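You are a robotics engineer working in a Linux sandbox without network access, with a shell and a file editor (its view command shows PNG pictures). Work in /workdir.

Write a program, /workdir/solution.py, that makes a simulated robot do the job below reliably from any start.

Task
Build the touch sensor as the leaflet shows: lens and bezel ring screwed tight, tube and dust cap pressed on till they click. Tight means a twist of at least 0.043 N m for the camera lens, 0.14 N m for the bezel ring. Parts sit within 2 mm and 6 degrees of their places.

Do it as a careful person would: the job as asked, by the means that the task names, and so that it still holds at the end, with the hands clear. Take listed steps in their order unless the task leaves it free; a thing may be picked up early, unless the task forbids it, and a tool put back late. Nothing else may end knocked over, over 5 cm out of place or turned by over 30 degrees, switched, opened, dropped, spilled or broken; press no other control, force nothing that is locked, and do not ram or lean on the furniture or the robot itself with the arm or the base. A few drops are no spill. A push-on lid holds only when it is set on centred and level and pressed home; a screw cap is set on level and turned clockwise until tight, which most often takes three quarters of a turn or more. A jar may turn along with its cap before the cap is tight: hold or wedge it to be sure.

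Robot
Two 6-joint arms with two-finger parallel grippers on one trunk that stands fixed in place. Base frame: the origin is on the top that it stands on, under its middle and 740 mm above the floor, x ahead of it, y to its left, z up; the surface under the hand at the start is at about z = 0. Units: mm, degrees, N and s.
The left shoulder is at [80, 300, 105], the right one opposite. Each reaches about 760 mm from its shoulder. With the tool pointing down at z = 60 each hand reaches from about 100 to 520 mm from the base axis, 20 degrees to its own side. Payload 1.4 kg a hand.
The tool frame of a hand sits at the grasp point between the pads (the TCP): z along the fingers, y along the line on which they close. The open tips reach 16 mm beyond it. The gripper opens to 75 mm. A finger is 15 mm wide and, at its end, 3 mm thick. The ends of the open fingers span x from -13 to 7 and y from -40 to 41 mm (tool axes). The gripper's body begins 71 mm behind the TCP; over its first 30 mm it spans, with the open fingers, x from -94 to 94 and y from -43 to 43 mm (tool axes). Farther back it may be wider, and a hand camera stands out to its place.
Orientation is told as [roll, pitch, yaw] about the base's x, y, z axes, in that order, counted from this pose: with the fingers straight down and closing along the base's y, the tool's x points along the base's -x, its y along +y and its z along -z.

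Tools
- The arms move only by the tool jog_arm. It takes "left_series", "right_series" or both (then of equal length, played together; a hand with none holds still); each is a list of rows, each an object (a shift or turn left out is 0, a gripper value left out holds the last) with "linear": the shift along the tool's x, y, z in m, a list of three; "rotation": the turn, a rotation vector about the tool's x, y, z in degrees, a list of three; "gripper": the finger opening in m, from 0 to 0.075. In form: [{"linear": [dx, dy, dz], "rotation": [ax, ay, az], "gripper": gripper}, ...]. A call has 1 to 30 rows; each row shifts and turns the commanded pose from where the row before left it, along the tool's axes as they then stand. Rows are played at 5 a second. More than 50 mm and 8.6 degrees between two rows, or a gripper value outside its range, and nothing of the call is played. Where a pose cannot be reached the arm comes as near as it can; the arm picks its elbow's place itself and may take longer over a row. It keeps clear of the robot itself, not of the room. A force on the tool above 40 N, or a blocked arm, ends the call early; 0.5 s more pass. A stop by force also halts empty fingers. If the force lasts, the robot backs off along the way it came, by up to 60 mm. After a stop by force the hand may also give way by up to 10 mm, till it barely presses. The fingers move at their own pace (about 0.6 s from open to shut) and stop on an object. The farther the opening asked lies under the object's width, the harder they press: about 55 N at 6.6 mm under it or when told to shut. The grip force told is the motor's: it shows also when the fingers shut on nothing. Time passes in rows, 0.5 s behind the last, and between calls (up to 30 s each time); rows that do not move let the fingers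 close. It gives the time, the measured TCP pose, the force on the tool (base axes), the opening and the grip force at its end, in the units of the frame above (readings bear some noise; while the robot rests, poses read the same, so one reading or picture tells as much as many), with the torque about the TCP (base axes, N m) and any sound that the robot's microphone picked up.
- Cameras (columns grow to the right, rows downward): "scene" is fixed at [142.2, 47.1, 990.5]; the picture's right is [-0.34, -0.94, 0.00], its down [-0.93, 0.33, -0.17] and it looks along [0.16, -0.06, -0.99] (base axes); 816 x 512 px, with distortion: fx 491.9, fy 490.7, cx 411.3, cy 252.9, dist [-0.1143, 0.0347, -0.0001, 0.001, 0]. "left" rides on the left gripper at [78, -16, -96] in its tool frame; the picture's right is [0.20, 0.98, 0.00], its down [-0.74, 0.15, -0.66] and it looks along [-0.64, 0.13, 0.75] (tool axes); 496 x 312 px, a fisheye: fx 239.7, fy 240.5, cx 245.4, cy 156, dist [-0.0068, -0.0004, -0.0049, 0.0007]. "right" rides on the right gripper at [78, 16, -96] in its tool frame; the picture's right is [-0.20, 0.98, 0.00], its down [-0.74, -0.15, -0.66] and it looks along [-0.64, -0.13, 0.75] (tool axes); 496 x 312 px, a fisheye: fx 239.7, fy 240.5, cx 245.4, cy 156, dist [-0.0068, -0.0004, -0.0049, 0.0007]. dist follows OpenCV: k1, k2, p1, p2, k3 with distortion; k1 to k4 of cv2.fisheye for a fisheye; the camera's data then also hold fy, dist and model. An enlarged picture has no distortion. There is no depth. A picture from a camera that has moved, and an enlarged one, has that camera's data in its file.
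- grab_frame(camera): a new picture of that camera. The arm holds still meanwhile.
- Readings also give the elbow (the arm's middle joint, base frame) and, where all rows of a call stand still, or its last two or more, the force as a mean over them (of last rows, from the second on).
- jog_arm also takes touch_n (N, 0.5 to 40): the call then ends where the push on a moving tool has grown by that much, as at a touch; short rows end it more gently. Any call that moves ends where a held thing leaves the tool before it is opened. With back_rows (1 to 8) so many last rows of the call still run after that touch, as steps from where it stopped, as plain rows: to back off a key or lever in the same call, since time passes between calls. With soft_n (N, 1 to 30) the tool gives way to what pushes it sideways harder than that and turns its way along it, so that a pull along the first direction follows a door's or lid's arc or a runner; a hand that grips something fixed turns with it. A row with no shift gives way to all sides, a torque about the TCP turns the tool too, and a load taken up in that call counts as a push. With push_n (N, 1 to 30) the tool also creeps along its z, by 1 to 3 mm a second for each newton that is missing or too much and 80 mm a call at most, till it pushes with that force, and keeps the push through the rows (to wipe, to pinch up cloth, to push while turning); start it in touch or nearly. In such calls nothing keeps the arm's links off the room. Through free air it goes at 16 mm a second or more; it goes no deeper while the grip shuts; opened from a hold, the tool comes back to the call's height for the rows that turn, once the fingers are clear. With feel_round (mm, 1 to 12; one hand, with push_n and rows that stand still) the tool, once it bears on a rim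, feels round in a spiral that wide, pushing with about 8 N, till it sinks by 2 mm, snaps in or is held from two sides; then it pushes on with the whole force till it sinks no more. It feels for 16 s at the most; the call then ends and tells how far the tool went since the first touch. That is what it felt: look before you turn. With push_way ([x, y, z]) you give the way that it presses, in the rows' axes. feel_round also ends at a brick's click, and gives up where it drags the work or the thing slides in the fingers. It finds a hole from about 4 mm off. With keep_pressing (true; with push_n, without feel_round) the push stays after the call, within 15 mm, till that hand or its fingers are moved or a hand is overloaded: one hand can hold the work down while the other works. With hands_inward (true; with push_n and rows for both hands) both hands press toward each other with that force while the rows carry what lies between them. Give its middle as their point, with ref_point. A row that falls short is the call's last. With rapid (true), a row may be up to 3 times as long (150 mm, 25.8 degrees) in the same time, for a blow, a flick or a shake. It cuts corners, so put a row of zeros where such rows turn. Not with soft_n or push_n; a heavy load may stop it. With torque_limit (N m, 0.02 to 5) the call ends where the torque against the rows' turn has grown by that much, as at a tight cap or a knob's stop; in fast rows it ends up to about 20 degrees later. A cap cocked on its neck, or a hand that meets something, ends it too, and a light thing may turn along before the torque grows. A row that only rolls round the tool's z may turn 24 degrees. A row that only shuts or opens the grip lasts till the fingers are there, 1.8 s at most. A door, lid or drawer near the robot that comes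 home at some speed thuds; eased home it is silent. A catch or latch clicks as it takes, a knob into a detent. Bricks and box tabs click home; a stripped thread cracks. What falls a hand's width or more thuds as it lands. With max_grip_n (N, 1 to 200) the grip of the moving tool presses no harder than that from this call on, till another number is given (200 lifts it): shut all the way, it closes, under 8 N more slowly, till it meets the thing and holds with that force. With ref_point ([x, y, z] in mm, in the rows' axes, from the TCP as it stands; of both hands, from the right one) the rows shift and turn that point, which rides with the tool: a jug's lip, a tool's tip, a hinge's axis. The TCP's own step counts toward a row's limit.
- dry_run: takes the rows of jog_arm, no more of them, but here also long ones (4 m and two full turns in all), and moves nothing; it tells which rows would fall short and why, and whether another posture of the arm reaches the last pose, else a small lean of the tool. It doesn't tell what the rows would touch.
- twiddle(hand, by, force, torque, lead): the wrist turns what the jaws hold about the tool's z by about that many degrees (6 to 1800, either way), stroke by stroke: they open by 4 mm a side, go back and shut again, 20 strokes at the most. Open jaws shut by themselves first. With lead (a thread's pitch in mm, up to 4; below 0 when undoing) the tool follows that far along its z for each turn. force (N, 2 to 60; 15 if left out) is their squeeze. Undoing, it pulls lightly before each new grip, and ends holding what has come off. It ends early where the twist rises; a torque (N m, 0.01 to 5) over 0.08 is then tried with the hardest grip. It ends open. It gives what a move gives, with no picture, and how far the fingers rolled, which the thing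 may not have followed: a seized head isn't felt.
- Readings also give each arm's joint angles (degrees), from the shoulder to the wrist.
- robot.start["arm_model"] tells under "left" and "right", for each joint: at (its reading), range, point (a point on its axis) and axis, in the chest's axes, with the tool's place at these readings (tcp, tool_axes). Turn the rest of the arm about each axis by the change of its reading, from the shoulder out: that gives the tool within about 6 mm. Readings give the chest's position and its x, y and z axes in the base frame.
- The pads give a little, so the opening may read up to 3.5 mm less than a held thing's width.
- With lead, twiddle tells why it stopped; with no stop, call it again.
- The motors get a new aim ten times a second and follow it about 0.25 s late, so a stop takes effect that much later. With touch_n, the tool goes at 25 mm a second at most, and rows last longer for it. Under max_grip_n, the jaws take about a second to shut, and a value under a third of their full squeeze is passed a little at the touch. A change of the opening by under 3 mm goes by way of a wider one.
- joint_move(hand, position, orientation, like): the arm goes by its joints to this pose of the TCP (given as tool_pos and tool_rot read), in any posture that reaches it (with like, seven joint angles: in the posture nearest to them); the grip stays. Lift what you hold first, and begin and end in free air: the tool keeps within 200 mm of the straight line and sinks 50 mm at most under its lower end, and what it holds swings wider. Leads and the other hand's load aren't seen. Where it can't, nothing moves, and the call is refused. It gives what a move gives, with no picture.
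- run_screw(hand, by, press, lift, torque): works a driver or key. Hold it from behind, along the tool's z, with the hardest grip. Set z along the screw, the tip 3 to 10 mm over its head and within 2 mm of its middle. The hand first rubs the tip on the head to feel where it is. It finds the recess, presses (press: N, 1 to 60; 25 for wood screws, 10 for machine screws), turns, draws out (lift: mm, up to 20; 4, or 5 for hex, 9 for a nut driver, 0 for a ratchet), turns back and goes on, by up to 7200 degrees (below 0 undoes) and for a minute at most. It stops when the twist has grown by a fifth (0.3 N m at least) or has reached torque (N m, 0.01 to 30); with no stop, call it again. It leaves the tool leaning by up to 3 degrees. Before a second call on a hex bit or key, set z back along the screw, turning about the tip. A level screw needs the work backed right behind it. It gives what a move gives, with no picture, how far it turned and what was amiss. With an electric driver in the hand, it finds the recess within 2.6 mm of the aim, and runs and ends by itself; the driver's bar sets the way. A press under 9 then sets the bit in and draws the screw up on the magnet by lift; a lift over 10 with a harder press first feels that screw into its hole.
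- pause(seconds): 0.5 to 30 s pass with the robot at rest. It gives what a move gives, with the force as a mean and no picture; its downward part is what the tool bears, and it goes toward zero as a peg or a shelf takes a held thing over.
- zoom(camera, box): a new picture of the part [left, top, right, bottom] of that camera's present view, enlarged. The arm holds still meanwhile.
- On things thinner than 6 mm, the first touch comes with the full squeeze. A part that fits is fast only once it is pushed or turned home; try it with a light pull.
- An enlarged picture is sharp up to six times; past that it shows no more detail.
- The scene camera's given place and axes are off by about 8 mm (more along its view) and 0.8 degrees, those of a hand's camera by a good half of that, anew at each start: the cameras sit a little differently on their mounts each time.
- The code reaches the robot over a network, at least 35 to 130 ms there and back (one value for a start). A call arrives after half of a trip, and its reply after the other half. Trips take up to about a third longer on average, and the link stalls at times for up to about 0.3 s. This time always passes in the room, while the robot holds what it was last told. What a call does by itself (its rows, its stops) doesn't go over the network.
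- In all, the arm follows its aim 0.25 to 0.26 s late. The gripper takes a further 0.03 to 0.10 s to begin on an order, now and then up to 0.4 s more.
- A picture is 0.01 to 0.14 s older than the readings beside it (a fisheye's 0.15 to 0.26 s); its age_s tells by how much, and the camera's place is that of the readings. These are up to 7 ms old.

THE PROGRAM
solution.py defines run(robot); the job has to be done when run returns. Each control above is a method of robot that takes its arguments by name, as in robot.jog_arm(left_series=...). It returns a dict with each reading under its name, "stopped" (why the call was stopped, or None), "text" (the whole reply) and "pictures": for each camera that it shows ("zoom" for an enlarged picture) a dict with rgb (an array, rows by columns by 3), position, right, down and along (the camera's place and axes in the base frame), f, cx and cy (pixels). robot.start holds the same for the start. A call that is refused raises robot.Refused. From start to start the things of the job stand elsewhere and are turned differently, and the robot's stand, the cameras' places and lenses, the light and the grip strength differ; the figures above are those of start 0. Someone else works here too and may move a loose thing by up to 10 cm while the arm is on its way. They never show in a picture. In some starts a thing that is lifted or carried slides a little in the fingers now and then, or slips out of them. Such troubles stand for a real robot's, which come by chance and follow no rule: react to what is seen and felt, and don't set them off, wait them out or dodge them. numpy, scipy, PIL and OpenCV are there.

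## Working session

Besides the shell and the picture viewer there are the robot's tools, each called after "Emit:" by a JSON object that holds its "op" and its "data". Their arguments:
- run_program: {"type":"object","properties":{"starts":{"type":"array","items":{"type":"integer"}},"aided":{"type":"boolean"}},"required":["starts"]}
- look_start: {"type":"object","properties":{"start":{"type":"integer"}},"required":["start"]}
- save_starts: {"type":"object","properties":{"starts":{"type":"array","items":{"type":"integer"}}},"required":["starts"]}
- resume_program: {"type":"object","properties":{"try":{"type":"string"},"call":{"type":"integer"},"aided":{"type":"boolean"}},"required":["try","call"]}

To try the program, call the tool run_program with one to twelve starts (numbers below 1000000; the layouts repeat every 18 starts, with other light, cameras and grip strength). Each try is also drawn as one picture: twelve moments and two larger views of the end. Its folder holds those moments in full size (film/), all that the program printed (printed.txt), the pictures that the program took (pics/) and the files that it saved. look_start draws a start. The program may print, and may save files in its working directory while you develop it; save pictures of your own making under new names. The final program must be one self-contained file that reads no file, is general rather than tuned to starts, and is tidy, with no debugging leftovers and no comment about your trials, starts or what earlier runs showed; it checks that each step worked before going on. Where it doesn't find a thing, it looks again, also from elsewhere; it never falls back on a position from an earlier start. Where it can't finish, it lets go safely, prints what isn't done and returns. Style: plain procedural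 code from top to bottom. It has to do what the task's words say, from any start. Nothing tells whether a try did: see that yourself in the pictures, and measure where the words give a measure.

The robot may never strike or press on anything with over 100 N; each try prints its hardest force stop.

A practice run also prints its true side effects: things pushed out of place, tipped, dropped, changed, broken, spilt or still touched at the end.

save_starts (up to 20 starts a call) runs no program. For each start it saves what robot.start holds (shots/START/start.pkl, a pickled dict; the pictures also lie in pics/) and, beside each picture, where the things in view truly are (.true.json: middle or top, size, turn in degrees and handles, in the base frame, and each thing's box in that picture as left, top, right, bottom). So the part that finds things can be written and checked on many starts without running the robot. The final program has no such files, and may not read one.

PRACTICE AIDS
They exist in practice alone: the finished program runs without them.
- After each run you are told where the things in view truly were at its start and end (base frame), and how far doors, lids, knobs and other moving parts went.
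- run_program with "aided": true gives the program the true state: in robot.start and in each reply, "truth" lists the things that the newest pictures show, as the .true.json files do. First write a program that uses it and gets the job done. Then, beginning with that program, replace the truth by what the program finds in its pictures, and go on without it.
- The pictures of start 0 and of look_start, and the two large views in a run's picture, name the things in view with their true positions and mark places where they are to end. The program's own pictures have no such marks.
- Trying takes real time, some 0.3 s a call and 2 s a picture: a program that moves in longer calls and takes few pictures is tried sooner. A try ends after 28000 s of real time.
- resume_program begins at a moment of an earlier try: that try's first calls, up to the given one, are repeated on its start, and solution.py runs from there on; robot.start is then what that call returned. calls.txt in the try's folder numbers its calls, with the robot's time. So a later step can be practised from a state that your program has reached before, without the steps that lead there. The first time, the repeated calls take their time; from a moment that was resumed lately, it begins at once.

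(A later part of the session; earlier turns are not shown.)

```bash
cd /workdir && cat src/c_fit.py src/d_shapes.py src/e_find.py
```

```text
# ---------------------------------------------------------------- fitting a shape's edges to pictures

RAY_STEPS = np.r_[np.arange(0.7, 10, 0.7), np.arange(10, 100, 2.0)].astype(np.float32)


def edge_field(rgb, blur):
    """Products of the picture's slopes, from which the strength of an edge in any direction follows."""
    tone = rgb.astype(np.float32)
    tone = cv2.GaussianBlur(3 * tone - 2 * tone.mean(2, keepdims=True), (0, 0), blur)
    level = cv2.blur(cv2.dilate(rgb.mean(2, dtype=np.float32), np.ones((int(4 * blur + 5),) * 2)), (3, 3)) + 12
    gx, gy = (cv2.Sobel(tone, cv2.CV_32F, a, 1 - a) * (blur / 6 / level[..., None]) for a in (1, 0))
    return np.dstack([(gx * gx).mean(2), (2 * gx * gy).mean(2), (gy * gy).mean(2)])


def make_view(picture, pose):
    return SimpleNamespace(rgb=picture['rgb'], pose=pose, f=picture['f'],
                           centre=np.array([picture['cx'], picture['cy']]), screens=[],
                           sharp=edge_field(picture['rgb'], 1.0), soft=edge_field(picture['rgb'], 3.0))


def project(view, points):
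    local = (points - view.pose[:3, 3]) @ view.pose[:3, :3]
    return view.f * local[..., :2] / np.maximum(local[..., 2:], 1) + view.centre


def in_picture(view, pixels):
    height, width = view.rgb.shape[:2]
    return (pixels.min(-1) > 3) & (pixels[..., 0] < width - 4) & (pixels[..., 1] < height - 4)


def sample(image, pixels):
    flat = pixels.reshape(-1, 2).astype(np.float32)
    grid = np.pad(flat, ((0, 1024 - len(flat) % 1024), (0, 0))).reshape(-1, 1024, 2)
    values = cv2.remap(image, grid, None, cv2.INTER_LINEAR).reshape((-1,) + image.shape[2:])
    return values[:len(flat)].reshape(pixels.shape[:-1] + image.shape[2:])


def edge_strength(field, pixels, normals):
    g, nx, ny = sample(field, pixels), normals[..., 0], normals[..., 1]
    return np.sqrt(np.maximum(0, g[..., 0] * nx ** 2 + g[..., 1] * (nx * ny) + g[..., 2] * ny ** 2))


def saturate(strength):
    return strength / (strength + 0.03)


def pixels_and_normals(view, points, tangents):
    pixels = project(view, points)
    run = project(view, points + 0.05 * tangents) - pixels
    run /= np.linalg.norm(run, axis=-1, keepdims=True) + 1e-12
    return pixels, np.stack([run[..., 1], -run[..., 0]], -1)


def outline(shape, eye, spacing):
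    """Points and tangents on a shape's edges, in its own frame.

    rings: (radius, z, x); lines: two ends; walls: (radius, z0, z1, x), the two sides of a cylinder seen from eye.
    """
    points, tangents = [], []
    for radius, z, x in shape.get('rings', ()):
        angle = np.linspace(0, 2 * np.pi, max(12, int(2 * np.pi * radius / spacing)), endpoint=False)
        points.append(np.c_[x + radius * np.cos(angle), radius * np.sin(angle), z + 0 * angle])
        tangents.append(np.c_[-np.sin(angle), np.cos(angle), 0 * angle])
    lines = list(shape.get('lines', ()))
    for radius, z0, z1, x in shape.get('walls', ()):
        spread = np.degrees(np.arccos(min(1, radius / (apart(eye, (x, 0)) + 1e-9))))
        for side in (spread, -spread):
            foot = radius * along(heading(eye - (x, 0, 0)) + side)
            lines.append((foot + (x, 0, z0), foot + (x, 0, z1)))
    for a, b in np.array(lines, float):
        length = np.linalg.norm(b - a)
        count = max(2, int(length / spacing))
        points.append(a + (np.arange(count)[:, None] + 0.5) / count * (b - a))
        tangents.append(np.tile((b - a) / length, (count, 1)))
    return np.vstack(points), np.vstack(tangents)


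def inside(shape, points, margin):
    """Which points lie in a shape's solids.

    tubes: (inner, outer, z0, z1, x); boxes: (half x, half y, z0, z1); fingers: their opening.
    """
    x, y, z = points[..., 0], points[..., 1], points[..., 2]
    hit, radial = np.zeros(x.shape, bool), np.hypot(x, y)
    for inner, outer, z0, z1, x0 in shape.get('tubes', ()):
        r = np.hypot(x - x0, y) if x0 else radial
        hit |= (r > (inner - margin if inner else -1)) & (r < outer + margin) & (z > z0 - margin) & (z < z1 + margin)
    for half_x, half_y, z0, z1 in shape.get('boxes', ()):
        hit |= (np.abs(x) < half_x + margin) & (np.abs(y) < half_y + margin) & (z > z0 - margin) & (z < z1 + margin)
    if 'fingers' in shape:
        out, back = np.abs(y) - shape['fingers'] / 2, 16 - z
        hit |= ((out > -margin) & (out < np.maximum(3 + 0.2 * back, 0.45 * back - 5) + margin) & (back > -margin)
                & (x < 5.3 + margin) & (x > -5.5 - 0.92 * back - margin))
        hit |= (x < 5.3) & (z < -45 - 0.6 * np.maximum(x + 50, 0))
    return hit


def visible_edges(view, shape, pose, screens=(), spacing=1.2):
    """The part of the outline that neither the shape itself nor one of the screens (shape, pose) hides."""
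    eye = carry(inverse(pose), view.pose[:3, 3])
    points, tangents = outline(shape, eye, spacing)
    for other, place, margin in [(shape, pose, -0.2)] + [(*screen, 1.0) for screen in screens]:
        into = inverse(place) @ pose
        starts = carry(into, points).astype(np.float32)
        rays = (carry(into, eye) - starts).astype(np.float32)
        rays /= np.linalg.norm(rays, axis=1, keepdims=True)
        steps = RAY_STEPS if margin < 0 else RAY_STEPS[3:]
        free = ~inside(other, starts[:, None] + steps[:, None] * rays[:, None], margin).any(1)
        points, tangents = points[free], tangents[free]
    return points, tangents


def match_edges(view, points, tangents, reach):
    """For each point the nearby edge: its offset along the normal, its weight, and the normal."""
    pixels, normals = pixels_and_normals(view, points, tangents)
    offsets = np.arange(-reach - 1, reach + 1.5)
    profile = edge_strength(view.sharp, pixels[:, None] + offsets[:, None] * normals[:, None], normals[:, None])
    middle = profile[:, 1:-1]
    peaks = (middle >= profile[:, :-2]) & (middle > profile[:, 2:])
    merit = peaks * np.sqrt(middle) * np.exp(-(offsets[1:-1] / reach) ** 2)
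    rows, best = np.arange(len(pixels)), merit.argmax(1) + 1
    before, peak, after = profile[rows, best - 1], profile[rows, best], profile[rows, best + 1]
    found = (merit.max(1) > 0) & in_picture(view, pixels)
    offset = offsets[best] + 0.5 * (before - after) / np.minimum(before - 2 * peak + after, -1e-9)
    return np.where(found, offset, 0), found * saturate(peak) ** 2, normals


def pixel_rates(view, points, normals, origin):
    """How far each point moves along its normal with a step of the pose."""
    local = (points - view.pose[:3, 3]) @ view.pose[:3, :3]
    depth = local[:, 2:]
    shift = view.f / depth * np.c_[normals, -(normals * local[:, :2]).sum(1, keepdims=True) / depth]
    shift = shift @ view.pose[:3, :3].T
    return np.c_[shift, np.radians(np.cross(points - origin, shift))]


def refine(views, shape, pose, expected, doubt, screens=(), reaches=(10, 8, 6, 4, 3, 3, 2, 2)):
    """Pulls a shape's pose onto the edges in the views. doubt: how far it may lie from the expected pose."""
    stiffness = 1 / np.array(doubt, float) ** 2
    for index, reach in enumerate(reaches):
        if index % 5 == 0:
            edges = [visible_edges(view, shape, pose, screens) for view in views]
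        rates, offsets, weights = [], [], []
        for view, (points, tangents) in zip(views, edges):
            points = carry(pose, points)
            offset, weight, normals = match_edges(view, points, tangents @ pose[:3, :3].T, reach)
            rates.append(pixel_rates(view, points, normals, pose[:3, 3]))
            offsets.append(offset)
            weights.append(weight)
        rates, offsets, weights = np.vstack(rates), np.concatenate(offsets), np.concatenate(weights)
        pull, step = stiffness * gap_between(pose, expected), np.zeros(6)
        for _ in range(4):
            trust = weights / (reach * (1 + ((offsets - rates @ step) / (0.25 * reach)) ** 2)) ** 2
            step = np.linalg.solve(rates.T @ (rates * trust[:, None]) + np.diag(stiffness),
                                   rates.T @ (trust * offsets) + pull)
        pose = nudged(pose, step)
    shown = sum(in_picture(view, project(view, carry(pose, points))).sum() for view, (points, _) in zip(views, edges))
    agreement = (np.sqrt(weights) / (1 + (offsets - rates @ step) ** 2)).sum() / max(shown, 30)
    return pose, agreement


def rough_places(view, shape, pose, span, depth, screens=()):
    """Likely places of a shape within span across the line of sight and depth along it, each after its merit."""
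    points, tangents = visible_edges(view, shape, pose, screens)
    stride = len(points) // 250 + 1
    points, tangents = carry(pose, points[::stride]), tangents[::stride] @ pose[:3, :3].T
    if not len(points):
        return []
    normals = pixels_and_normals(view, points, tangents)[1]
    sight = points.mean(0) - view.pose[:3, 3]
    distance = np.linalg.norm(sight)
    pitch = max(4 * distance / view.f, span / 22)
    across = np.arange(-int(span / pitch), int(span / pitch) + 1) * pitch
    slides = np.stack(np.meshgrid(across, across), -1)
    places = []
    for further in np.linspace(-depth, depth, 2 * int(np.ceil(depth / (0.035 * distance))) + 1):
        shift = sight / distance * further
        pixels = project(view, points + shift)
        scale = view.f / (distance + further)
        merit = saturate(edge_strength(view.soft, pixels + slides[:, :, None] * scale, normals)).mean(-1)
        tops = np.argwhere((merit == cv2.dilate(merit, np.ones((3, 3)))) & (merit > 0.8 * merit.max()))
        places += [(merit[i, j], frame(shift + view.pose[:3, :2] @ slides[i, j]) @ pose) for i, j in tops]
    return places


def best_few(candidates, count):
    return sorted(candidates, key=lambda candidate: -candidate[0])[:count]


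def fit(views, shape, expected, span, depth, swing, screens=(), yaws=(0,), count=3):
    """Finds a shape near its expected pose. Gives the pose and how well its edges agree (0 to 1)."""
    doubt = [max(span, depth)] * 3 + [swing, swing, swing + 2]
    starts = [place for yaw in yaws
              for place in rough_places(views[0], shape, expected @ upright((0, 0, 0), yaw), span, depth, screens)]
    found = [refine(views, shape, start, frame(expected[:3, 3], start[:3, :3]), doubt, screens)
             for _, start in best_few(starts, count)]
    return max(found, key=lambda pair: pair[1], default=(expected, 0.0))


# ---------------------------------------------------------------- the parts

def polygon(corners, z):
    return [((*corners[i - 1], z), (*corners[i], z)) for i in range(len(corners))]


def rectangle(half_x, half_y, z, x=0, y=0):
    return polygon([(x + half_x * a, y + half_y * b) for a, b in ((1, 1), (-1, 1), (-1, -1), (1, -1))], z)


def lathe(rings, walls, tubes):
    return dict(rings=[(*ring, 0) for ring in rings], walls=[(*wall, 0) for wall in walls],
                tubes=[(*tube, 0) for tube in tubes])


def finger_edges(opening, eye):
    lines = []
    for side in (1, -1):
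        edges = [((5, 3.08, 14), (5.09, 7.53, -11.5)), ((5.31, 9.44, -16.5), (5.23, 16.18, -32.5)),
                 ((5, 0, 15.5), (5, 2.2, 16.05))]
        if side * eye[1] < opening / 2 - 2:
            edges += [((5, 0, 15.5), (-3.9, 0, 15.9)), ((-8.75, -0.29, 12.5), (-31.42, 0.73, -12.5))]
        lines += list((np.array(edges) + (0, opening / 2, 0)) * (1, side, 1))
    return dict(lines=lines)


SHAPES = {
    'foot': dict(
        lines=rectangle(51.74, 41.7, 11.47) + rectangle(51.88, 41.7, 1.2),
        rings=[(21.35, 12, 0), (21.1, 16.6, 0), (20.19, 17.8, 0), (3.64, 12, 36.18), (4, 17.8, 13.04),
               (4, 17.8, -13.04), (4, 21.6, 13.04), (4, 21.6, -13.04), (1.48, 30, 13.04), (0.81, 30, -13.04)],
        walls=[(2.55, 23, 27.5, 13.04), (1.87, 23, 27.5, -13.04), (4, 18.5, 21.5, 13.04), (4, 18.5, 21.5, -13.04)],
        boxes=[(51.74, 41.7, 1.2, 11.47)],
        tubes=[(0, 21.1, 2, 16.6, 0), (0, 20.19, 2, 17.8, 0), (0, 4, 2, 21.6, 13.04), (0, 4, 2, 21.6, -13.04),
               (0, 2.55, 2, 28.5, 13.04), (0, 1.87, 2, 28.5, -13.04)]),
    'board': dict(
        lines=[line for z in (0, 2.15) for line in polygon(
            [(x * s, y * s) for s in (1, -1) for x, y in ((18.25, -6), (18.25, 6), (15.55, 10), (-15.55, 10))], z)]
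        + rectangle(7.3, 7.94, 15.5) + rectangle(7.4, 7.85, 2.15)
        + [((x, y, 8), (x, y, 15)) for x in (7.3, -7.3) for y in (7.94, -7.94)]
        + rectangle(3.05, 2.3, 3.14, 12.06, -6.93) + rectangle(2.76, 1.77, 3, -12.27, 6.74),
        rings=[(2.95, 2.15, 13.09), (2.24, 2.15, -13.09), (5.34, 14.42, 0)],
        boxes=[(18.25, 6, 0, 2.15), (15.55, 10, 0, 2.15), (7.3, 7.85, 0, 14.1)], tubes=[(6.6, 7.3, 0, 15.5, 0)]),
    'lens': lathe([(10.03, 7.7), (10.03, 18.57), (7.02, 20), (5.96, 20)], [(10.03, 8.5, 18), (5.04, 1.5, 7)],
                  [(0, 10.03, 7.7, 18.57), (0, 7, 8, 20), (0, 5.04, 1, 8)]),
    'tube': lathe([(24.4, 0.6), (23.5, 48), (22.2, 48), (24.3, 47.15), (21.25, 47), (21.25, 0.6)],
                  [(24.4, 1, 36), (24.77, 39, 45)], [(22.2, 23.5, 0, 48), (21.25, 24.3, 0.6, 47)]),
    'ring': lathe([(24.47, 13.75), (24.47, 5.3), (19.17, 13.75), (13.98, 8.75), (13.98, 0.55)], [(24.47, 6, 13)],
                  [(19.17, 24.47, 5.3, 13.75), (18.4, 20, 5, 12.5), (13.98, 19.8, 0.55, 8.75), (15, 21, 1.2, 8.4)]),
    'disc': lathe([(17.92, 13.1), (17.92, 1.05)], [(17.92, 2, 12)], [(0, 17.92, 1.05, 13.1)]),
    'dome': lathe([(21.39, 0.15), (21.39, 8.72), (20.5, 10), (15.96, 10)], [(21.39, 1, 8)],
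                  [(0, 21.39, 0.15, 8.72), (0, 20.5, 0, 10), (0, 15.8, 0, 14), (0, 13.5, 0, 17), (0, 10, 0, 19.5)]),
    'bezel': lathe([(28.47, 0.33), (28.47, 25.35), (24.94, 32.86), (23.87, 34), (16.82, 34)],
                   [(28.47, 1, 22), (24.94, 27, 32)],
                   [(24.9, 28.47, 0.33, 25.35), (22, 24.94, 20, 32.86), (16.82, 23.87, 31, 34)]),
    'cap': lathe([(27.92, 0.23), (27.92, 19.34), (26.48, 21)], [(27.92, 1, 19)],
                 [(0, 27.92, 0.23, 19.34), (0, 26.48, 2, 21)]),
}
ORDER = ['board', 'lens', 'tube', 'ring', 'disc', 'dome', 'bezel', 'cap']
# Height of a part's underside over the foot's: where it first meets the build, and where it belongs.
ENTRY = dict(board=30, lens=38, tube=18, ring=60, disc=69, dome=78, bezel=69, cap=86.5)
SEAT = dict(board=22, lens=30.8, tube=12, ring=55, disc=64, dome=71.9, bezel=52.6, cap=78.5)
# A screwed part first drops onto its thread, at this height.
THREADS = dict(lens=34.3, bezel=57)
SNAPS = ('tube', 'cap')
HEIGHT = dict(foot=30, board=16, lens=20, tube=48, ring=14, disc=14, dome=22, bezel=34, cap=21)
RADIUS = dict(foot=67, board=20, lens=10, tube=24.5, ring=24.5, disc=18, dome=21.5, bezel=28.5, cap=28)
# Where the fingers take a thing: its width there, and the height of the fingertips over its underside.
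WIDTH = dict(foot=43, board=15.5, lens=20, tube=49, ring=49, disc=36, dome=43, bezel=57, cap=56)
TIPS = dict(foot=12.5, board=6.5, lens=10.5, tube=26, ring=7, disc=7.5, dome=3, bezel=11, cap=7)
# The yellow marks, which belong on the same side.
MARKS = dict(foot=(36.2, 0, 12), board=(12.1, -6.9, 3.2))


def lifted(shape, rise):
    lifts = dict(rings=(0, rise, 0), walls=(0, rise, rise, 0), tubes=(0, 0, rise, rise, 0),
                 boxes=(0, 0, rise, rise), lines=(0, 0, rise))
    return {kind: [np.add(item, lifts[kind]) for item in items] for kind, items in shape.items()}


def stack_shape(names):
    """The foot with these parts in their places."""
    shape = {kind: list(items) for kind, items in SHAPES['foot'].items()}
    for name in names:
        for kind, items in lifted(SHAPES[name], SEAT[name]).items():
            shape[kind] += items
    return shape


def shape_of(name):
    return stack_shape(bot.done) if name == 'foot' else SHAPES[name]


def height_of(name):
    return max([HEIGHT[name]] + [SEAT[part] + HEIGHT[part] for part in bot.done if name == 'foot'])


# ---------------------------------------------------------------- spotting things in a wide picture

CELL = 2.0
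TABLE = np.stack(np.meshgrid(np.arange(-220, 620, CELL), np.arange(-680, 680, CELL), indexing='ij'), -1)
# Seen from above: the height of a thing's face, its rim's radius, its colour and the band of radii that shows it.
FACES = dict(foot=(12, None, 'grey', 30, 39), board=(4, None, 'green', 7, 16), lens=(16, 10, 'stark', 0, 10),
             tube=(48, 23.5, 'dim', 0, 20), ring=(13, 24.5, 'white', 17, 23), disc=(13, 18, 'pale', 0, 15),
             dome=(14, None, 'red', 0, 12), bezel=(30, None, 'blue', 19, 27), cap=(21, 28, 'yellow', 0, 25))


def wide_pixels(picture, pose, points):
    """Where points appear in a picture that is not enlarged."""
    local = (points - pose[:3, 3]) @ pose[:3, :3]
    aside = np.linalg.norm(local[..., :2], axis=-1, keepdims=True) + 1e-9
    angle, (k1, k2) = np.arctan2(aside, local[..., 2:]), picture['dist'][:2]
    spread = angle if picture['model'] == 'fisheye' else np.tan(np.minimum(angle, 1.2))
    spread = spread * (1 + k1 * spread ** 2 + k2 * spread ** 4)
    return local[..., :2] / aside * spread * (picture['f'], picture['fy']) + (picture['cx'], picture['cy'])


def table_pixels(picture, pose, height):
    points = np.dstack([TABLE, np.full(TABLE.shape[:2], height)])
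    return wide_pixels(picture, pose, points).astype(np.float32)


def from_above(image, pixels):
    return cv2.remap(image, pixels, None, cv2.INTER_LINEAR, borderMode=cv2.BORDER_REPLICATE)


def within(image, pixels):
    return (pixels.min(-1) > 0) & (pixels[..., 0] < image.shape[1] - 1) & (pixels[..., 1] < image.shape[0] - 1)


def rising(value, low, high):
    return np.clip((value - low) / (high - low), 0, 1)


def tints(rgb):
    """Lightness, warmth and greenness, as logarithms."""
    red, green, blue = np.moveaxis(np.log(rgb.astype(np.float32) + 10), -1, 0)
    return np.stack([(red + green + blue) / 3, red - blue, green - (red + blue) / 2], -1)


def colour_shares(picture, pose):
    """How far each pixel has each of the colours, taking the mat as the measure of the light."""
    tint, pixels = tints(cv2.GaussianBlur(picture['rgb'], (0, 0), 0.7)), table_pixels(picture, pose, 0)
    near = np.linalg.norm(TABLE - pose[:2, 3], axis=-1) < 2 * pose[2, 3]
    table = from_above(tint, pixels)[within(tint, pixels) & near]
    mat = np.median(table[np.abs(table[:, 1] - np.percentile(table[:, 1], 12)) < 0.06], axis=0)
    light, warm, green = np.moveaxis(tint - mat, -1, 0)
    plain = rising(np.abs(green), 0.2, 0.12) * rising(warm, 0.65, 0.5)
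    is_mat = rising(np.abs(warm), 0.14, 0.08) * rising(np.abs(green), 0.1, 0.06) * rising(light, -0.9, -0.7)
    weight = cv2.blur(is_mat, (51, 51))
    light = light - cv2.blur(is_mat * light, (51, 51)) / (weight + 0.02)
    return dict(mat=is_mat * rising(np.abs(light), 0.45, 0.25),
                grey=plain * rising(warm, 0.08, 0.16) * rising(light, 0.4, 0.25),
                white=plain * rising(light, 0.15, 0.35), stark=plain * rising(np.abs(light), 0.05, 0.3),
                dim=plain * rising(light, 0.05, -0.1) * rising(warm, -0.3, -0.2),
                pale=plain * rising(warm, 0.02, 0.09) * rising(light, -0.03, 0.06),
                green=rising(green, 0.05, 0.17) * rising(warm, 0.9, 0.6),
                yellow=rising(green, 0.1, 0.25) * rising(warm, 0.6, 0.9),
                red=rising(green, -0.22, -0.32) * rising(warm, 0.6, 0.9), blue=rising(warm, -0.15, -0.35))


def band_mean(image, inner, outer, weight=lambda angle: 1):
    steps = np.arange(-int(outer / CELL) - 1, int(outer / CELL) + 2) * CELL
    x, y = np.meshgrid(steps, steps)
    band = rising(np.hypot(x, y) - inner, -CELL, 0) * rising(outer - np.hypot(x, y), -CELL, 0)
    return cv2.filter2D(image, -1, band * weight(np.arctan2(y, x)) / band.sum())


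def rim_share(rgb, radius):
    """How far a circle round each cell runs along edges."""
    field = edge_field(rgb, 0.8)
    field *= 1 / (field[..., :1] + field[..., 2:] + 0.03 ** 2)
    across = (lambda a: np.cos(2 * a), lambda a: np.sin(2 * a))
    return np.maximum(0, band_mean(field[..., 0] - field[..., 2], radius - 0.5, radius + 0.5, across[0])
                      + band_mean(field[..., 1].copy(), radius - 0.5, radius + 0.5, across[1]))


def likely_places(picture, pose, colours, name, count):
    """The best few places for a thing, by its colour, its rim and the mat round it, each after its merit."""
    height, rim, colour, inner, outer = FACES[name]
    pixels = table_pixels(picture, pose, height)
    merit = band_mean(from_above(colours[colour], pixels), inner, outer) * within(picture['rgb'], pixels)
    merit *= 0.15 + band_mean(from_above(colours['mat'], pixels), RADIUS[name] + 6, RADIUS[name] + 16) ** 2
    if rim:
        merit *= 0.2 + rim_share(from_above(picture['rgb'], pixels), rim)
    places = []
    for _ in range(count):
        cell = np.unravel_index(merit.argmax(), merit.shape)
        places.append((merit[cell], upright((*TABLE[cell], 0))))
        merit[np.linalg.norm(TABLE - TABLE[cell], axis=-1) < RADIUS[name] + 10] = 0
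    return places
```

```bash
cd /workdir && cat src/f_look.py src/g_travel.py
```

```text
# ---------------------------------------------------------------- looking closely

AGREES = 0.35
ERROR_DOUBT = np.array([1, 2, 2, 2.5, 2.5, 2.5, 3, 3, 3, 1, 1, 1, 0.7, 0.7, 20, 20, 2])


def enlarge(camera, pose, middle, radius):
    """An enlarged picture of what lies within radius of a point."""
    lens = bot.robot.start['pictures'][camera]
    height, width = lens['rgb'].shape[:2]
    u, v = np.clip(wide_pixels(lens, pose, middle), 20, (width - 20, height - 20))
    half = max(26 if camera in HANDS else 50, lens['f'] * np.arctan(radius / np.linalg.norm(middle - pose[:3, 3])))
    box = [max(0, u - half), max(0, v - half), min(width, u + half), min(height, v + half)]
    return ask('zoom', camera=camera, box=[int(side) for side in box])['pictures']['zoom']


def hand_view(arm, middle, radius):
    """A close view by a hand's camera, with the arm's joints and the tool's pose as they were then."""
    tool = tool_pose(arm)
    view = make_view(enlarge(arm.hand, tool @ arm.mount, middle, radius), tool @ arm.mount)
    view.q, view.tool, view.screens = joints(arm), tool, [(dict(fingers=grip_width(arm)), tool)]
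    return view


def view_of(arm, name, pose, span):
    height = height_of(name)
    return hand_view(arm, carry(pose, (0, 0, 0.45 * height)), 1.05 * RADIUS[name] + 0.15 * height + span)


def find_mount(arm):
    """Measures where the camera sits relative to the fingertips."""
    shifts = []
    for opening in (50, 62, 75):
        set_fingers(arm, opening)
        view = hand_view(arm, tool_pose(arm)[:3, 3], opening / 2 + 22)
        view.pose = arm.mount
        shape = finger_edges(opening, view.pose[:3, 3])
        found = [refine([view], shape, start, frame(), [6, 6, 6, 0.2, 0.2, 0.2])
                 for _, start in best_few(rough_places(view, shape, frame(), 12, 12), 6)]
        shifts.append(gap_between(frame(), max(found, key=lambda pair: pair[1], default=(frame(), 0))[0]))
    arm.mount = inverse(nudged(frame(), np.median(shifts, axis=0))) @ arm.mount
    trace('mount', np.array(shifts)[:, :3].ravel())


def learn_errors(arm):
    """Finds the arm's errors that best put each sighted thing level on the table and in one place.

    An anchor is the place of a thing as the scene camera saw it, or None.
    """
    count, size = len(ERROR_DOUBT), len(ERROR_DOUBT) + 3 * len(arm.anchors)
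    places = {}
    for round_ in range(4):
        normal = np.diag(np.r_[1 / ERROR_DOUBT ** 2, np.full(size - count, 1e-9)])
        right = np.r_[-arm.errors / ERROR_DOUBT ** 2, np.zeros(size - count)]
        for q, in_tool, index, doubt in arm.sightings:
            tool, rates = true_chain(arm, q)
            pose, slot = tool @ in_tool, count + 3 * index
            place = places.setdefault(index, np.r_[pose[:2, 3], heading(pose[:3, 0])])
            rates = np.hstack([rates, np.kron(np.eye(2), tool[:3, :3]), rates @ bending(q), np.eye(6, 3),
                               np.zeros((6, size - count))])
            rates = rates_at(rates, pose[:3, 3] - tool[:3, 3])
            rates[[0, 1, 5], [slot, slot + 1, slot + 2]] = -1
            miss = np.r_[place[:2] - pose[:2, 3], -pose[2, 3], np.degrees(np.cross(pose[:3, 2], (0, 0, 1))[:2]),
                         wrap(place[2] - heading(pose[:3, 0]))]
            trust = 1 / doubt ** 2 / (1 + (round_ > 0) * np.sum((miss / doubt) ** 2) / 16)
            normal += rates.T @ (rates * trust[:, None])
            right += rates.T @ (miss * trust)
        for index, anchor in enumerate(arm.anchors):
            if anchor is not None and index in places:
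                slots, miss = [count + 3 * index, count + 3 * index + 1], anchor - places[index][:2]
                trust = 1 / (25 + (round_ > 0) * miss @ miss / 4)
                normal[slots, slots] += trust
                right[slots] += trust * miss
        step = np.linalg.solve(normal, right)
        arm.errors = arm.errors + step[:count]
        for index in places:
            places[index] = places[index] + step[count + 3 * index:][:3]
    for other in bot.arms:
        if other is arm or not other.sightings:
            other.errors[14:16] = arm.errors[14:16]
            other.base = other.points[0] + other.errors[14:]


def take_note(arm, name, view, pose):
    """Keeps a hand's sight of a thing, learns from it where the thing stands on the table, and gives its pose."""
    in_tool = inverse(view.tool) @ pose
    if not arm.sightings or (abs(pose[2, 3]) < (9 if len(arm.anchors) > 1 else 25) and tilt_of(pose) < 12):
        tilt = 0.4 if name == 'foot' else 1.2
        doubt = np.array([1, 1, 1.5, tilt, tilt, tilt if name in MARKS else 1e3])
        arm.sightings.append((view.q, in_tool, len(arm.anchors) - 1, doubt))
        learn_errors(arm)
    bot.places[name] = true_chain(arm, view.q)[0] @ in_tool
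    return bot.places[name]


def marked_way_round(view, name, pose):
    """The pose, or the pose turned half round, whichever has the yellow mark in its place."""
    votes = []
    for side in (1, -1):
        spot = carry(pose, np.multiply(MARKS[name], (side, side, 1)))
        sight = view.pose[:3, 3] - spot
        ray = spot + RAY_STEPS[1:, None] * sight / np.linalg.norm(sight)
        hidden = any(inside(shape, carry(inverse(place), ray), 0).any()
                     for shape, place in [(shape_of(name), pose)] + view.screens)
        patch = spot + np.array([(x, y, 0) for x in (-1.5, 0, 1.5) for y in (-1.5, 0, 1.5)])
        _, warm, green = tints(sample(view.rgb, project(view, patch))).T
        yellow = np.percentile(rising(warm, 0.3, 0.6) * rising(green, 0, 0.1), 70)
        votes.append(yellow if hidden else 2 * yellow - 0.5)
    trace('mark', name, np.array(votes))
    return pose if votes[0] >= votes[1] - 0.1 else pose @ upright((0, 0, 0), 180)


def recognise(view, name, near, span, depth, swing, yaw_doubt, least=AGREES):
    """The pose of a thing that is thought to be near a pose, or None where the view does not show it there."""
    step = 4 if name == 'foot' else 10
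    yaws = np.arange(-(yaw_doubt // step), yaw_doubt // step + 1) * step if name in MARKS else (0,)
    pose, agreement = fit([view], shape_of(name), near, span, depth, swing, view.screens, yaws, 3 + len(yaws) // 8)
    trace('recognise', name, span, gap_between(near, pose), agreement, keep=(view, shape_of(name), pose))
    if agreement < least:
        return None
    return marked_way_round(view, name, pose) if name in MARKS else pose


def look_again(arm, name, span):
    """Measures a thing's pose afresh where it was just seen."""
    view = view_of(arm, name, bot.places[name], span)
    view.screens += held_screen(arm, view)
    pose = recognise(view, name, bot.places[name], span, span, 2, 0)
    if pose is None:
        raise Trouble(f'the {name} is no longer where it was seen')
    return take_note(arm, name, view, pose)


def held_screen(arm, view):
    return [(SHAPES[arm.holding], view.tool @ arm.held)] if arm.holding else []


def places_to_try(arm, name):
    """Where a hand's camera may find a thing, with the doubt of its yaw: first as last known, then by its looks."""
    believed = bot.places.get(name)
    if believed is not None:
        yield believed, 10
    picture, camera = ask('grab_frame', camera=arm.hand)['pictures'][arm.hand], tool_pose(arm) @ arm.mount
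    for merit, place in likely_places(picture, camera, colour_shares(picture, camera), name, 5):
        trace('candidate', name, place[:2, 3], merit)
        if merit > 0.08 and apart(place[:3, 3], camera[:3, 3]) < 300:
            yield place @ upright((0, 0, 0), 0 if believed is None else heading(believed[:3, 0])), 90


def locate(arm, name):
    """Looks for a thing with a hand's camera. Gives its pose, or None."""
    for place, yaw_doubt in places_to_try(arm, name):
        view = view_of(arm, name, place, 16)
        view.screens += held_screen(arm, view)
        pose = recognise(view, name, place, 14, 20, 3, yaw_doubt)
        if pose is not None:
            anchor = bot.scene_places.get(name)
            if anchor is not None and apart(anchor, pose[:3, 3]) > (30 if arm.sightings else 60):
                anchor = bot.scene_places[name] = None
            arm.anchors.append(anchor)
            return take_note(arm, name, view, pose)
    return None


# ---------------------------------------------------------------- the map of the table, and ways over it

PLAN = TABLE[::2, ::2]
TALL, LOW = 80, 28      # the heights taken for large and for small things that are not known


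def distances(point):
    return np.linalg.norm(PLAN - point[:2], axis=-1)


def footprint(name, pose, margin=0):
    if name != 'foot':
        return distances(pose[:3, 3]) < RADIUS[name] + margin
    local = (PLAN - pose[:2, 3]) @ turn([0, 0, heading(pose[:3, 0])])[:2, :2]
    return np.all(np.abs(local) < (52 + margin, 42 + margin), axis=-1)


def height_map(without=None):
    """How high things stand on the table. Whatever has not been seen to be bare mat counts as an obstacle."""
    bare = cv2.morphologyEx(cv2.medianBlur(bot.mat.astype(np.uint8), 3), cv2.MORPH_OPEN, np.ones((4, 4)))
    _, blobs, sizes, _ = cv2.connectedComponentsWithStats(1 - bare)
    small = sizes[blobs, cv2.CC_STAT_AREA] < (70 / (2 * CELL)) ** 2
    robot = (distances(np.zeros(2)) < 75) | np.any([distances(arm.base) < 135 for arm in bot.arms], axis=0)
    heights = np.where(small | robot, LOW, TALL) * (1.0 - bare)
    for name, pose in bot.places.items():
        if name == 'foot' != without:
            heights = np.maximum(heights, 12 * footprint(name, pose))
            heights = np.maximum(heights, height_of(name) * (distances(pose[:3, 3]) < 29))
        elif name != without:
            heights = np.maximum(heights, (pose[2, 3] + HEIGHT[name]) * footprint(name, pose))
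    return heights


def stance(arm, pose):
    """A tool pose as its distance and direction from the arm's base, its height, its twist and its tilt."""
    azimuth, yaw = heading(pose[:3, 3] - arm.base), heading(pose[:3, 1]) - 90
    tilt = turn_vector(turn([0, 0, -yaw]) @ pose[:3, :3] @ DOWN)
    return np.r_[apart(pose[:3, 3], arm.base), azimuth, pose[2, 3], wrap(yaw - azimuth), tilt]


def pose_at(arm, distance, azimuth, height, twist=0, *tilt):
    return frame((*(arm.base + distance * along(azimuth))[:2], height),
                 turn([0, 0, azimuth + twist]) @ turn(tilt or (0, 0, 0)) @ DOWN)


def safe_heights(arm, spots):
    """The heights of the TCP at which the hand, with what it holds, clears the things round these spots."""
    if arm.holding:
        below, floor, radius = arm.held[2, 3] + (30 if arm.holding == 'foot' else 16), 22, RADIUS[arm.holding] + 30
    else:
        below, floor, radius = 16 + 20, 52, 65
    heights = height_map()
    return np.array([heights[distances(spot) < max(radius, 55)].max(initial=floor) + below for spot in spots])


def paced(stances):
    """The line through these stances in steps of one row, starting and ending gently."""
    steps = np.abs(np.diff(stances, axis=0))
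    yaw_steps = np.abs(np.diff(stances[:, 1] + stances[:, 3]))
    rows = np.max([np.hypot(steps[:, 0], np.radians(steps[:, 1]) * stances[1:, 0]) / 36, steps[:, 2] / 26,
                   steps[:, 3:].max(1) / 8, yaw_steps / 7.5], axis=0)
    rows = np.r_[0, np.cumsum(rows + 1e-6)]
    if rows[-1] < 0.05:
        return []
    moments = eased(int(1.5 * rows[-1]) + 1) * rows[-1]
    return list(np.array([np.interp(moments, rows, column) for column in stances.T]).T)


def route(arm, goal, then=()):
    """Joint angles that lead up, over the things on the table and down to goal, or None where there is no way.

    then: tool poses that must be in reach from there on.
    """
    start, end = stance(arm, tool_pose(arm)), stance(arm, goal)
    shares = np.linspace(0, 1, 25)
    for middle in (260, 200, 150, 330):
        way = start + shares[:, None] * (end - start)
        way[:, 0] += (middle - way[:, 0]) * min(1, abs(end[1] - start[1]) / 70) * np.sin(np.pi * shares)
        spots = np.array([pose_at(arm, *step)[:2, 3] for step in way])
        gone = np.r_[0, np.cumsum(np.linalg.norm(np.diff(spots, axis=0), axis=1))]
        needed = np.maximum(safe_heights(arm, spots), min(start[2], end[2]))
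        needed[[0, -1]] = np.maximum(needed[[0, -1]], (start[2], end[2]))
        way[:, 2] = (needed - np.abs(gone[:, None] - gone)).max(1)
        steps = paced(np.array([start, way[0]])) + paced(way) + paced(np.array([way[-1], end])) + [end]
        try:
            path = postures(arm, [pose_at(arm, *step) for step in steps] + list(then))
        except Trouble:
            continue
        if passable(arm, path):
            return path[:len(steps)]
        if abs(end[1] - start[1]) < 15:
            break
    return None


def travel(arm, goal, path=None):
    """Takes a hand to a pose, with the other one out of its way."""
    make_way_for(arm)
    regain_step(arm)
    path = path or route(arm, goal)
    if path is None:
        raise Trouble('there is no way to a pose')
    arm.parked = False
    follow(arm, with_lead(arm, path), rest=2)


def park(arm, azimuth=70):
    """Swings an arm out to its own side."""
    regain_step(arm)
    for twist in (0, 60, -60):
        path = route(arm, pose_at(arm, 240, azimuth * arm.side, 130, twist))
        if path:
            follow(arm, with_lead(arm, path), rest=1)
            arm.parked = True
            return


def make_way_for(working=None):
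    for arm in bot.arms:
        if arm is not working and not arm.parked:
            park(arm)


# ---------------------------------------------------------------- searching

def scan_scene(picture, names):
    """Adds a picture of the scene camera to the map, and notes the places of those things that it shows."""
    camera = camera_pose(picture)
    colours, pixels = colour_shares(picture, camera), table_pixels(picture, camera, 0)
    bot.mat |= (from_above(colours['mat'], pixels) * within(picture['rgb'], pixels) > 0.6)[::2, ::2]
    for name in names:
        for merit, place in likely_places(picture, camera, colours, name, 4):
            taken = any(apart(place[:3, 3], pose[:3, 3]) < 15 for other, pose in bot.places.items() if other != 'foot')
            trace('scene', name, place[:2, 3], merit, taken)
            if merit < 0.1 or taken:
                continue
            close = enlarge('scene', camera, carry(place, (0, 0, 10)), 90)
            view = make_view(close, camera_pose(close))
            pose = recognise(view, name, place, 12, 0, 0.5, 90, AGREES - 0.12 * min(merit, 1))
            if pose is not None:
                sight = pose[:3, 3] - camera[:3, 3]
                spot, yaw = pose[:3, 3] - sight * pose[2, 3] / sight[2], heading(pose[:3, 0])
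                bot.places[name], bot.scene_places[name] = upright(spot, yaw), spot[:2]
                for height in (0, HEIGHT[name] / 2, HEIGHT[name]):
                    bot.mat |= footprint(name, upright(spot - sight * height / sight[2], yaw), 7)
                break


def missing(names):
    return [name for name in names if name not in bot.places]


def search(names):
    """Finds things with the scene camera, with the arms in one place and another, and at last with the hands."""
    for azimuth in (70, 5):
        if missing(names):
            for arm in bot.arms:
                if azimuth != 70 or not arm.parked:
                    park(arm, azimuth)
                    arm.parked &= azimuth == 70
            scan_scene(ask('grab_frame', camera='scene')['pictures']['scene'], missing(names))
    for arm in bot.arms:
        for azimuth, twist in ((55, -70), (0, -70), (0, 0), (-50, 0), (-50, -70), (20, 70)):
            goal = pose_at(arm, 215, azimuth * arm.side, 125, twist * arm.side)
            if missing(names) and route(arm, goal):
                travel(arm, goal)
                for name in missing(names):
                    locate(arm, name)
    if missing(names):
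        raise Trouble('not found: ' + ', '.join(missing(names)))
```

```bash
cd /workdir && cat src/h_handle.py
```

```text
# ---------------------------------------------------------------- picking up and putting down

def reach_at(height):
    """How far from its base an arm can hold its fingers straight down, with the TCP at this height."""
    return 468 - 0.25 * height - 0.005 * height ** 2


def hover_height(name):
    """The height of a part's underside as it comes over the build."""
    return max([HEIGHT['foot']] + [SEAT[part] + HEIGHT[part] for part in ORDER[:ORDER.index(name)]]) + 16


def can_build(arm, name, spots, margin=0):
    """At which of these places of the foot an arm can put a part on."""
    distance = np.linalg.norm(spots[..., :2] - arm.base[:2], axis=-1)
    return ((distance > 180 + margin) & (distance < reach_at(hover_height(name) + TIPS[name] + 4) - margin)
            & (np.linalg.norm(spots[..., :2], axis=-1) > 120 + margin))


def twist_at(arm, pose, yaw=0.0):
    """The twist of a hand that stands over a thing, turned from it by yaw."""
    return wrap(heading(pose[:3, 0]) + yaw - heading(pose[:3, 3] - arm.base))


def opening_for(name):
    return min(75, WIDTH[name] + 22)


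def hand_points(opening):
    """Points on the fingers, the gripper's body and its camera, in the tool's frame."""
    fingers = [(x, side * (opening / 2 + y), 16 - back) for back in (0, 10, 20, 32, 46, 61) for side in (1, -1)
               for x in (5, -0.46 * back, -5.5 - 0.92 * back) for y in (0, max(3 + 0.2 * back, 0.45 * back - 5))]
    body = [(x, y, -71) for x in (-94, -47, 0, 47, 94) for y in (-43, 0, 43)]
    return np.array(fingers + body + [(78, 0, -75), (100, 0, -96)])


def obstacles_near(name, spot):
    heights = height_map(name)
    near = (heights > 0) & (distances(spot) < 150)
    return np.c_[PLAN[near], heights[near]].astype(np.float32)


def crowding(name, tool, obstacles):
    """A cost for how near the open hand comes to obstacles."""
    offsets = carry(tool, hand_points(opening_for(name))).astype(np.float32)[:, None] - obstacles
    offsets[..., 2] = np.maximum(offsets[..., 2], 0)
    shortfall = np.maximum(0, 18 - np.sqrt((offsets ** 2).sum(-1).min(1, initial=1e4))) ** 2
    return shortfall.max() / 30 + shortfall.mean() / 8


def grasp_pose(name, yaw, lean):
    """The tool round a thing, turned from it by yaw and leaning about the line on which the fingers close."""
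    pose = bot.places[name]
    pads = upright(carry(pose, (0, 0, TIPS[name] + 4)), heading(pose[:3, 0]) + yaw)
    return pads @ frame(axes=turn([0, -lean, 0]) @ DOWN) @ frame((0, 0, -12))


def goes_straight_on(arm, name, yaw, lean):
    """Whether a part in this grasp can be put on the foot without changing hands or grasps."""
    foot = bot.places['foot']
    fits = name != 'board' or (yaw % 180 == 0 and abs(twist_at(arm, foot, yaw)) < 110)
    return fits and abs(lean) <= 12 and can_build(arm, name, foot[:3, 3])


def grasps(name, arms):
    """All ways to take a thing, as (cost, arm, yaw, lean), the best first."""
    pose = bot.places[name]
    obstacles, options = obstacles_near(name, pose[:3, 3]), []
    for arm in arms:
        distance = apart(pose[:3, 3], arm.base)
        yaws = (0, 90, 180, 270) if name == 'board' else np.arange(-112, 113, 16) - twist_at(arm, pose)
        for yaw in yaws if distance < 560 else ():
            twist = twist_at(arm, pose, yaw)
            for lean in (0, 12, -12, 24, -24) if abs(twist) < 115 else ():
                cost = (crowding(name, grasp_pose(name, yaw, lean), obstacles) + 0.6 * (twist / 90) ** 2 + abs(lean) / 8
                        + max(0, distance - 400) / 40 + distance / 500 + 0.3 * arm.parked)
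                if name != 'foot':
                    cost += 6 * (not goes_straight_on(arm, name, yaw, lean))
                    cost += apart(bot.places['foot'][:3, 3], arm.base) / 200
                cost += 4 * sum(tried is arm and abs(twist - was) < 20 and lean == leant
                                for tried, was, leant in bot.failed_grasps)
                options.append((cost, arm, yaw, lean))
    return sorted(options, key=lambda option: option[0])


def go_over(name, arms):
    """Brings an open hand over a thing, ready for the best grasp that it can get to."""
    for cost, arm, yaw, lean in grasps(name, arms):
        grasp = grasp_pose(name, yaw, lean)
        outward = frame(8 * along(heading(grasp[:3, 3] - arm.base)))
        if not in_reach(arm, outward @ raised(grasp, 5)):
            continue
        make_way_for(arm)
        above = raised(grasp, height_of(name) - TIPS[name] + 45)
        above[2, 3] = max(above[2, 3], safe_heights(arm, [grasp[:3, 3]])[0])
        path = route(arm, above, [raised(grasp, 25), grasp])
        trace('grasp', name, arm.hand, 'cost', cost, 'twist', twist_at(arm, bot.places[name], yaw), 'lean', lean, path is not None)
        if path:
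            if grip_width(arm) < 70:
                set_fingers(arm, 75)
            travel(arm, above, path)
            return arm, yaw, lean
    raise Trouble(f'no hand can get to the {name}')


def note_held(arm, tool, pose):
    """Keeps where a thing sits in the fingers. A round one is counted as having the hand's yaw."""
    arm.held = inverse(tool) @ pose
    if arm.holding not in MARKS:
        arm.held = arm.held @ upright((0, 0, 0), heading(arm.held[1, :3]) - 90)


def measure_held(arm, screens=()):
    name = arm.holding
    view = hand_view(arm, (tool_pose(arm) @ arm.held)[:3, 3], RADIUS[name] + 18 + 0.3 * HEIGHT[name])
    for span in (4, 12):
        pose, agreement = fit([view], shape_of(name), view.tool @ arm.held, span, span, span, view.screens + list(screens))
        trace('held', name, gap_between(view.tool @ arm.held, pose), agreement, keep=(view, shape_of(name), pose))
        if agreement > AGREES:
            note_held(arm, view.tool, pose)
            return view
    raise Trouble(f'the {name} does not sit well in the fingers')


def pick_up(name, arms):
    """Takes a thing. Gives the arm, and whether it can put the thing straight on the foot."""
    for _ in range(4):
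        arm, yaw, lean = go_over(name, arms)
        if locate(arm, name) is None:
            del bot.places[name]
            raise Trouble(f'the {name} is not where it was')
        step = gap_between(tool_pose(arm), grasp_pose(name, yaw, lean))
        if np.hypot(*step[:2]) < 18 and abs(step[5]) < 15:
            break
    bot.failed_grasps.append((arm, twist_at(arm, bot.places[name], yaw), lean))
    if opening_for(name) < 75:
        set_fingers(arm, opening_for(name))
    glide(arm, raised(grasp_pose(name, yaw, lean), height_of(name) - TIPS[name] + 10))
    look_again(arm, name, 8)
    glide(arm, raised(grasp_pose(name, yaw, lean), 2), pace=10)
    pose = look_again(arm, name, 5)
    settle(arm, grasp_pose(name, yaw, lean), (0, 0, 14), 1.0, vertical=1.3, angular=1.2, tries=6)
    set_fingers(arm, 0, squeeze=200)
    trace('closed', name, grip_width(arm))
    if not grips(arm, name):
        raise Trouble(f'the fingers missed the {name}')
    arm.holding = name
    note_held(arm, tool_pose(arm), pose)
    bot.failed_grasps.pop()
    bot.scene_places[name] = None
    del bot.places[name]
    glide(arm, raised(tool_pose(arm), 32 if name == 'foot' else 20))
    measure_held(arm)
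    return arm, name != 'foot' and goes_straight_on(arm, name, yaw, lean)


def let_go(arm):
    name = arm.holding
    relax(arm, 2)
    bot.places[name] = tool_pose(arm) @ arm.held
    arm.holding = None
    set_fingers(arm, opening_for(name))
    glide(arm, raised(tool_pose(arm), height_of(name) - TIPS[name] + 14), pace=10)


def put_down(arm, spot, taker=None):
    """Stands the held thing on the table. The board is turned so that the taker can bring it to the foot."""
    name, options = arm.holding, []
    obstacles = obstacles_near(name, spot)
    for twist in range(-105, 106, 15):
        hand_yaw = heading(inverse(arm.held)[:3, 1]) - 90
        place = upright((*spot[:2], 0), heading(spot[:2] - arm.base[:2]) + twist - hand_yaw)
        tool = place @ inverse(arm.held)
        cost = crowding(name, tool, obstacles) + abs(twist) / 100
        if name == 'board' and taker:
            twists = np.abs([[twist_at(taker, pose, yaw) for pose in (place, bot.places['foot'])] for yaw in (0, 180)])
            cost += (twists.sum(1) / 100 + np.maximum(0, twists.max(1) - 90) / 2).min()
        options.append((-cost, tool))
    for _, tool in best_few(options, len(options)):
        above = raised(tool, 35 if name == 'foot' else 22)
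        path = in_reach(arm, raised(tool, 10)) and route(arm, above, [tool])
        if path:
            travel(arm, above, path)
            for depth in (4, 9, 14):
                glide(arm, raised(tool, -depth), pace=6)
                trace('put down', name, tool_pose(arm)[2, 3] - tool[2, 3])
                if tool_pose(arm)[2, 3] > tool[2, 3] - depth + 3:
                    break
            let_go(arm)
            bot.places[name] = upright((*bot.places[name][:2, 3], 0), heading(bot.places[name][:3, 0]))
            return
    raise Trouble(f'the {name} cannot be put down')


def room_map(without):
    """For each place on the table, how far it is to the nearest obstacle."""
    return cv2.distanceTransform((height_map(without) == 0).astype(np.uint8), cv2.DIST_L2, 5) * 2 * CELL


def awkwardness(arm):
    distance = distances(arm.base)
    return np.maximum(0, distance - 370) / 12 + np.maximum(0, 220 - distance) / 8 + 1e3 * (distance > 440)


def set_aside(arm):
    """Puts the held thing on a free spot, where the arm that is nearest to the foot can take it."""
    name, foot = arm.holding, bot.places.get('foot')
    taker = None if foot is None else min(bot.arms, key=lambda other: apart(foot[:3, 3], other.base))
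    room = room_map(name)
    cost = (np.maximum(0, RADIUS[name] + 45 - room) / 4 + 1e4 * (room < RADIUS[name] + 6) + awkwardness(arm)
            + awkwardness(taker or arm) + distances(tool_pose(arm)[:3, 3]) / 150)
    trace('set aside', name, PLAN[np.unravel_index(cost.argmin(), cost.shape)], cost.min())
    put_down(arm, PLAN[np.unravel_index(cost.argmin(), cost.shape)], taker)


def handovers(spots, margin):
    """The number of parts that would have to change hands, with the foot at these places."""
    count = 0
    for name in ORDER[len(bot.done):]:
        builders = [can_build(arm, name, spots, margin) for arm in bot.arms]
        takers = [name not in bot.places or apart(bot.places[name][:3, 3], arm.base) < 455 for arm in bot.arms]
        direct = (builders[0] & takers[0]) | (builders[1] & takers[1])
        count = count + np.where(direct, 0, np.where(builders[0] | builders[1], 1, 20))
    return count


def better_foot_spot():
    """A place for the foot that is worth moving it to, and the arm to move it; or None."""
    here = bot.places['foot'][:3, 3]
    arm, room = min(bot.arms, key=lambda other: apart(here, other.base)), room_map('foot')
    cost = (handovers(PLAN, 22) + 3 + distances(here) / 150 + np.maximum(0, 84 - room) / 8
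            + 1e3 * (room < 66) + awkwardness(arm))
    best = np.unravel_index(cost.argmin(), cost.shape)
    trace('foot spot', here[:2], handovers(here, 0), PLAN[best], cost[best], room[best])
    return (PLAN[best], arm) if cost[best] < handovers(here, 0) and 'tube' not in bot.done else None


def bring_foot_in_reach():
    move = better_foot_spot()
    if move:
        spot, arm = move
        pick_up('foot', [arm])
        put_down(arm, spot)
```

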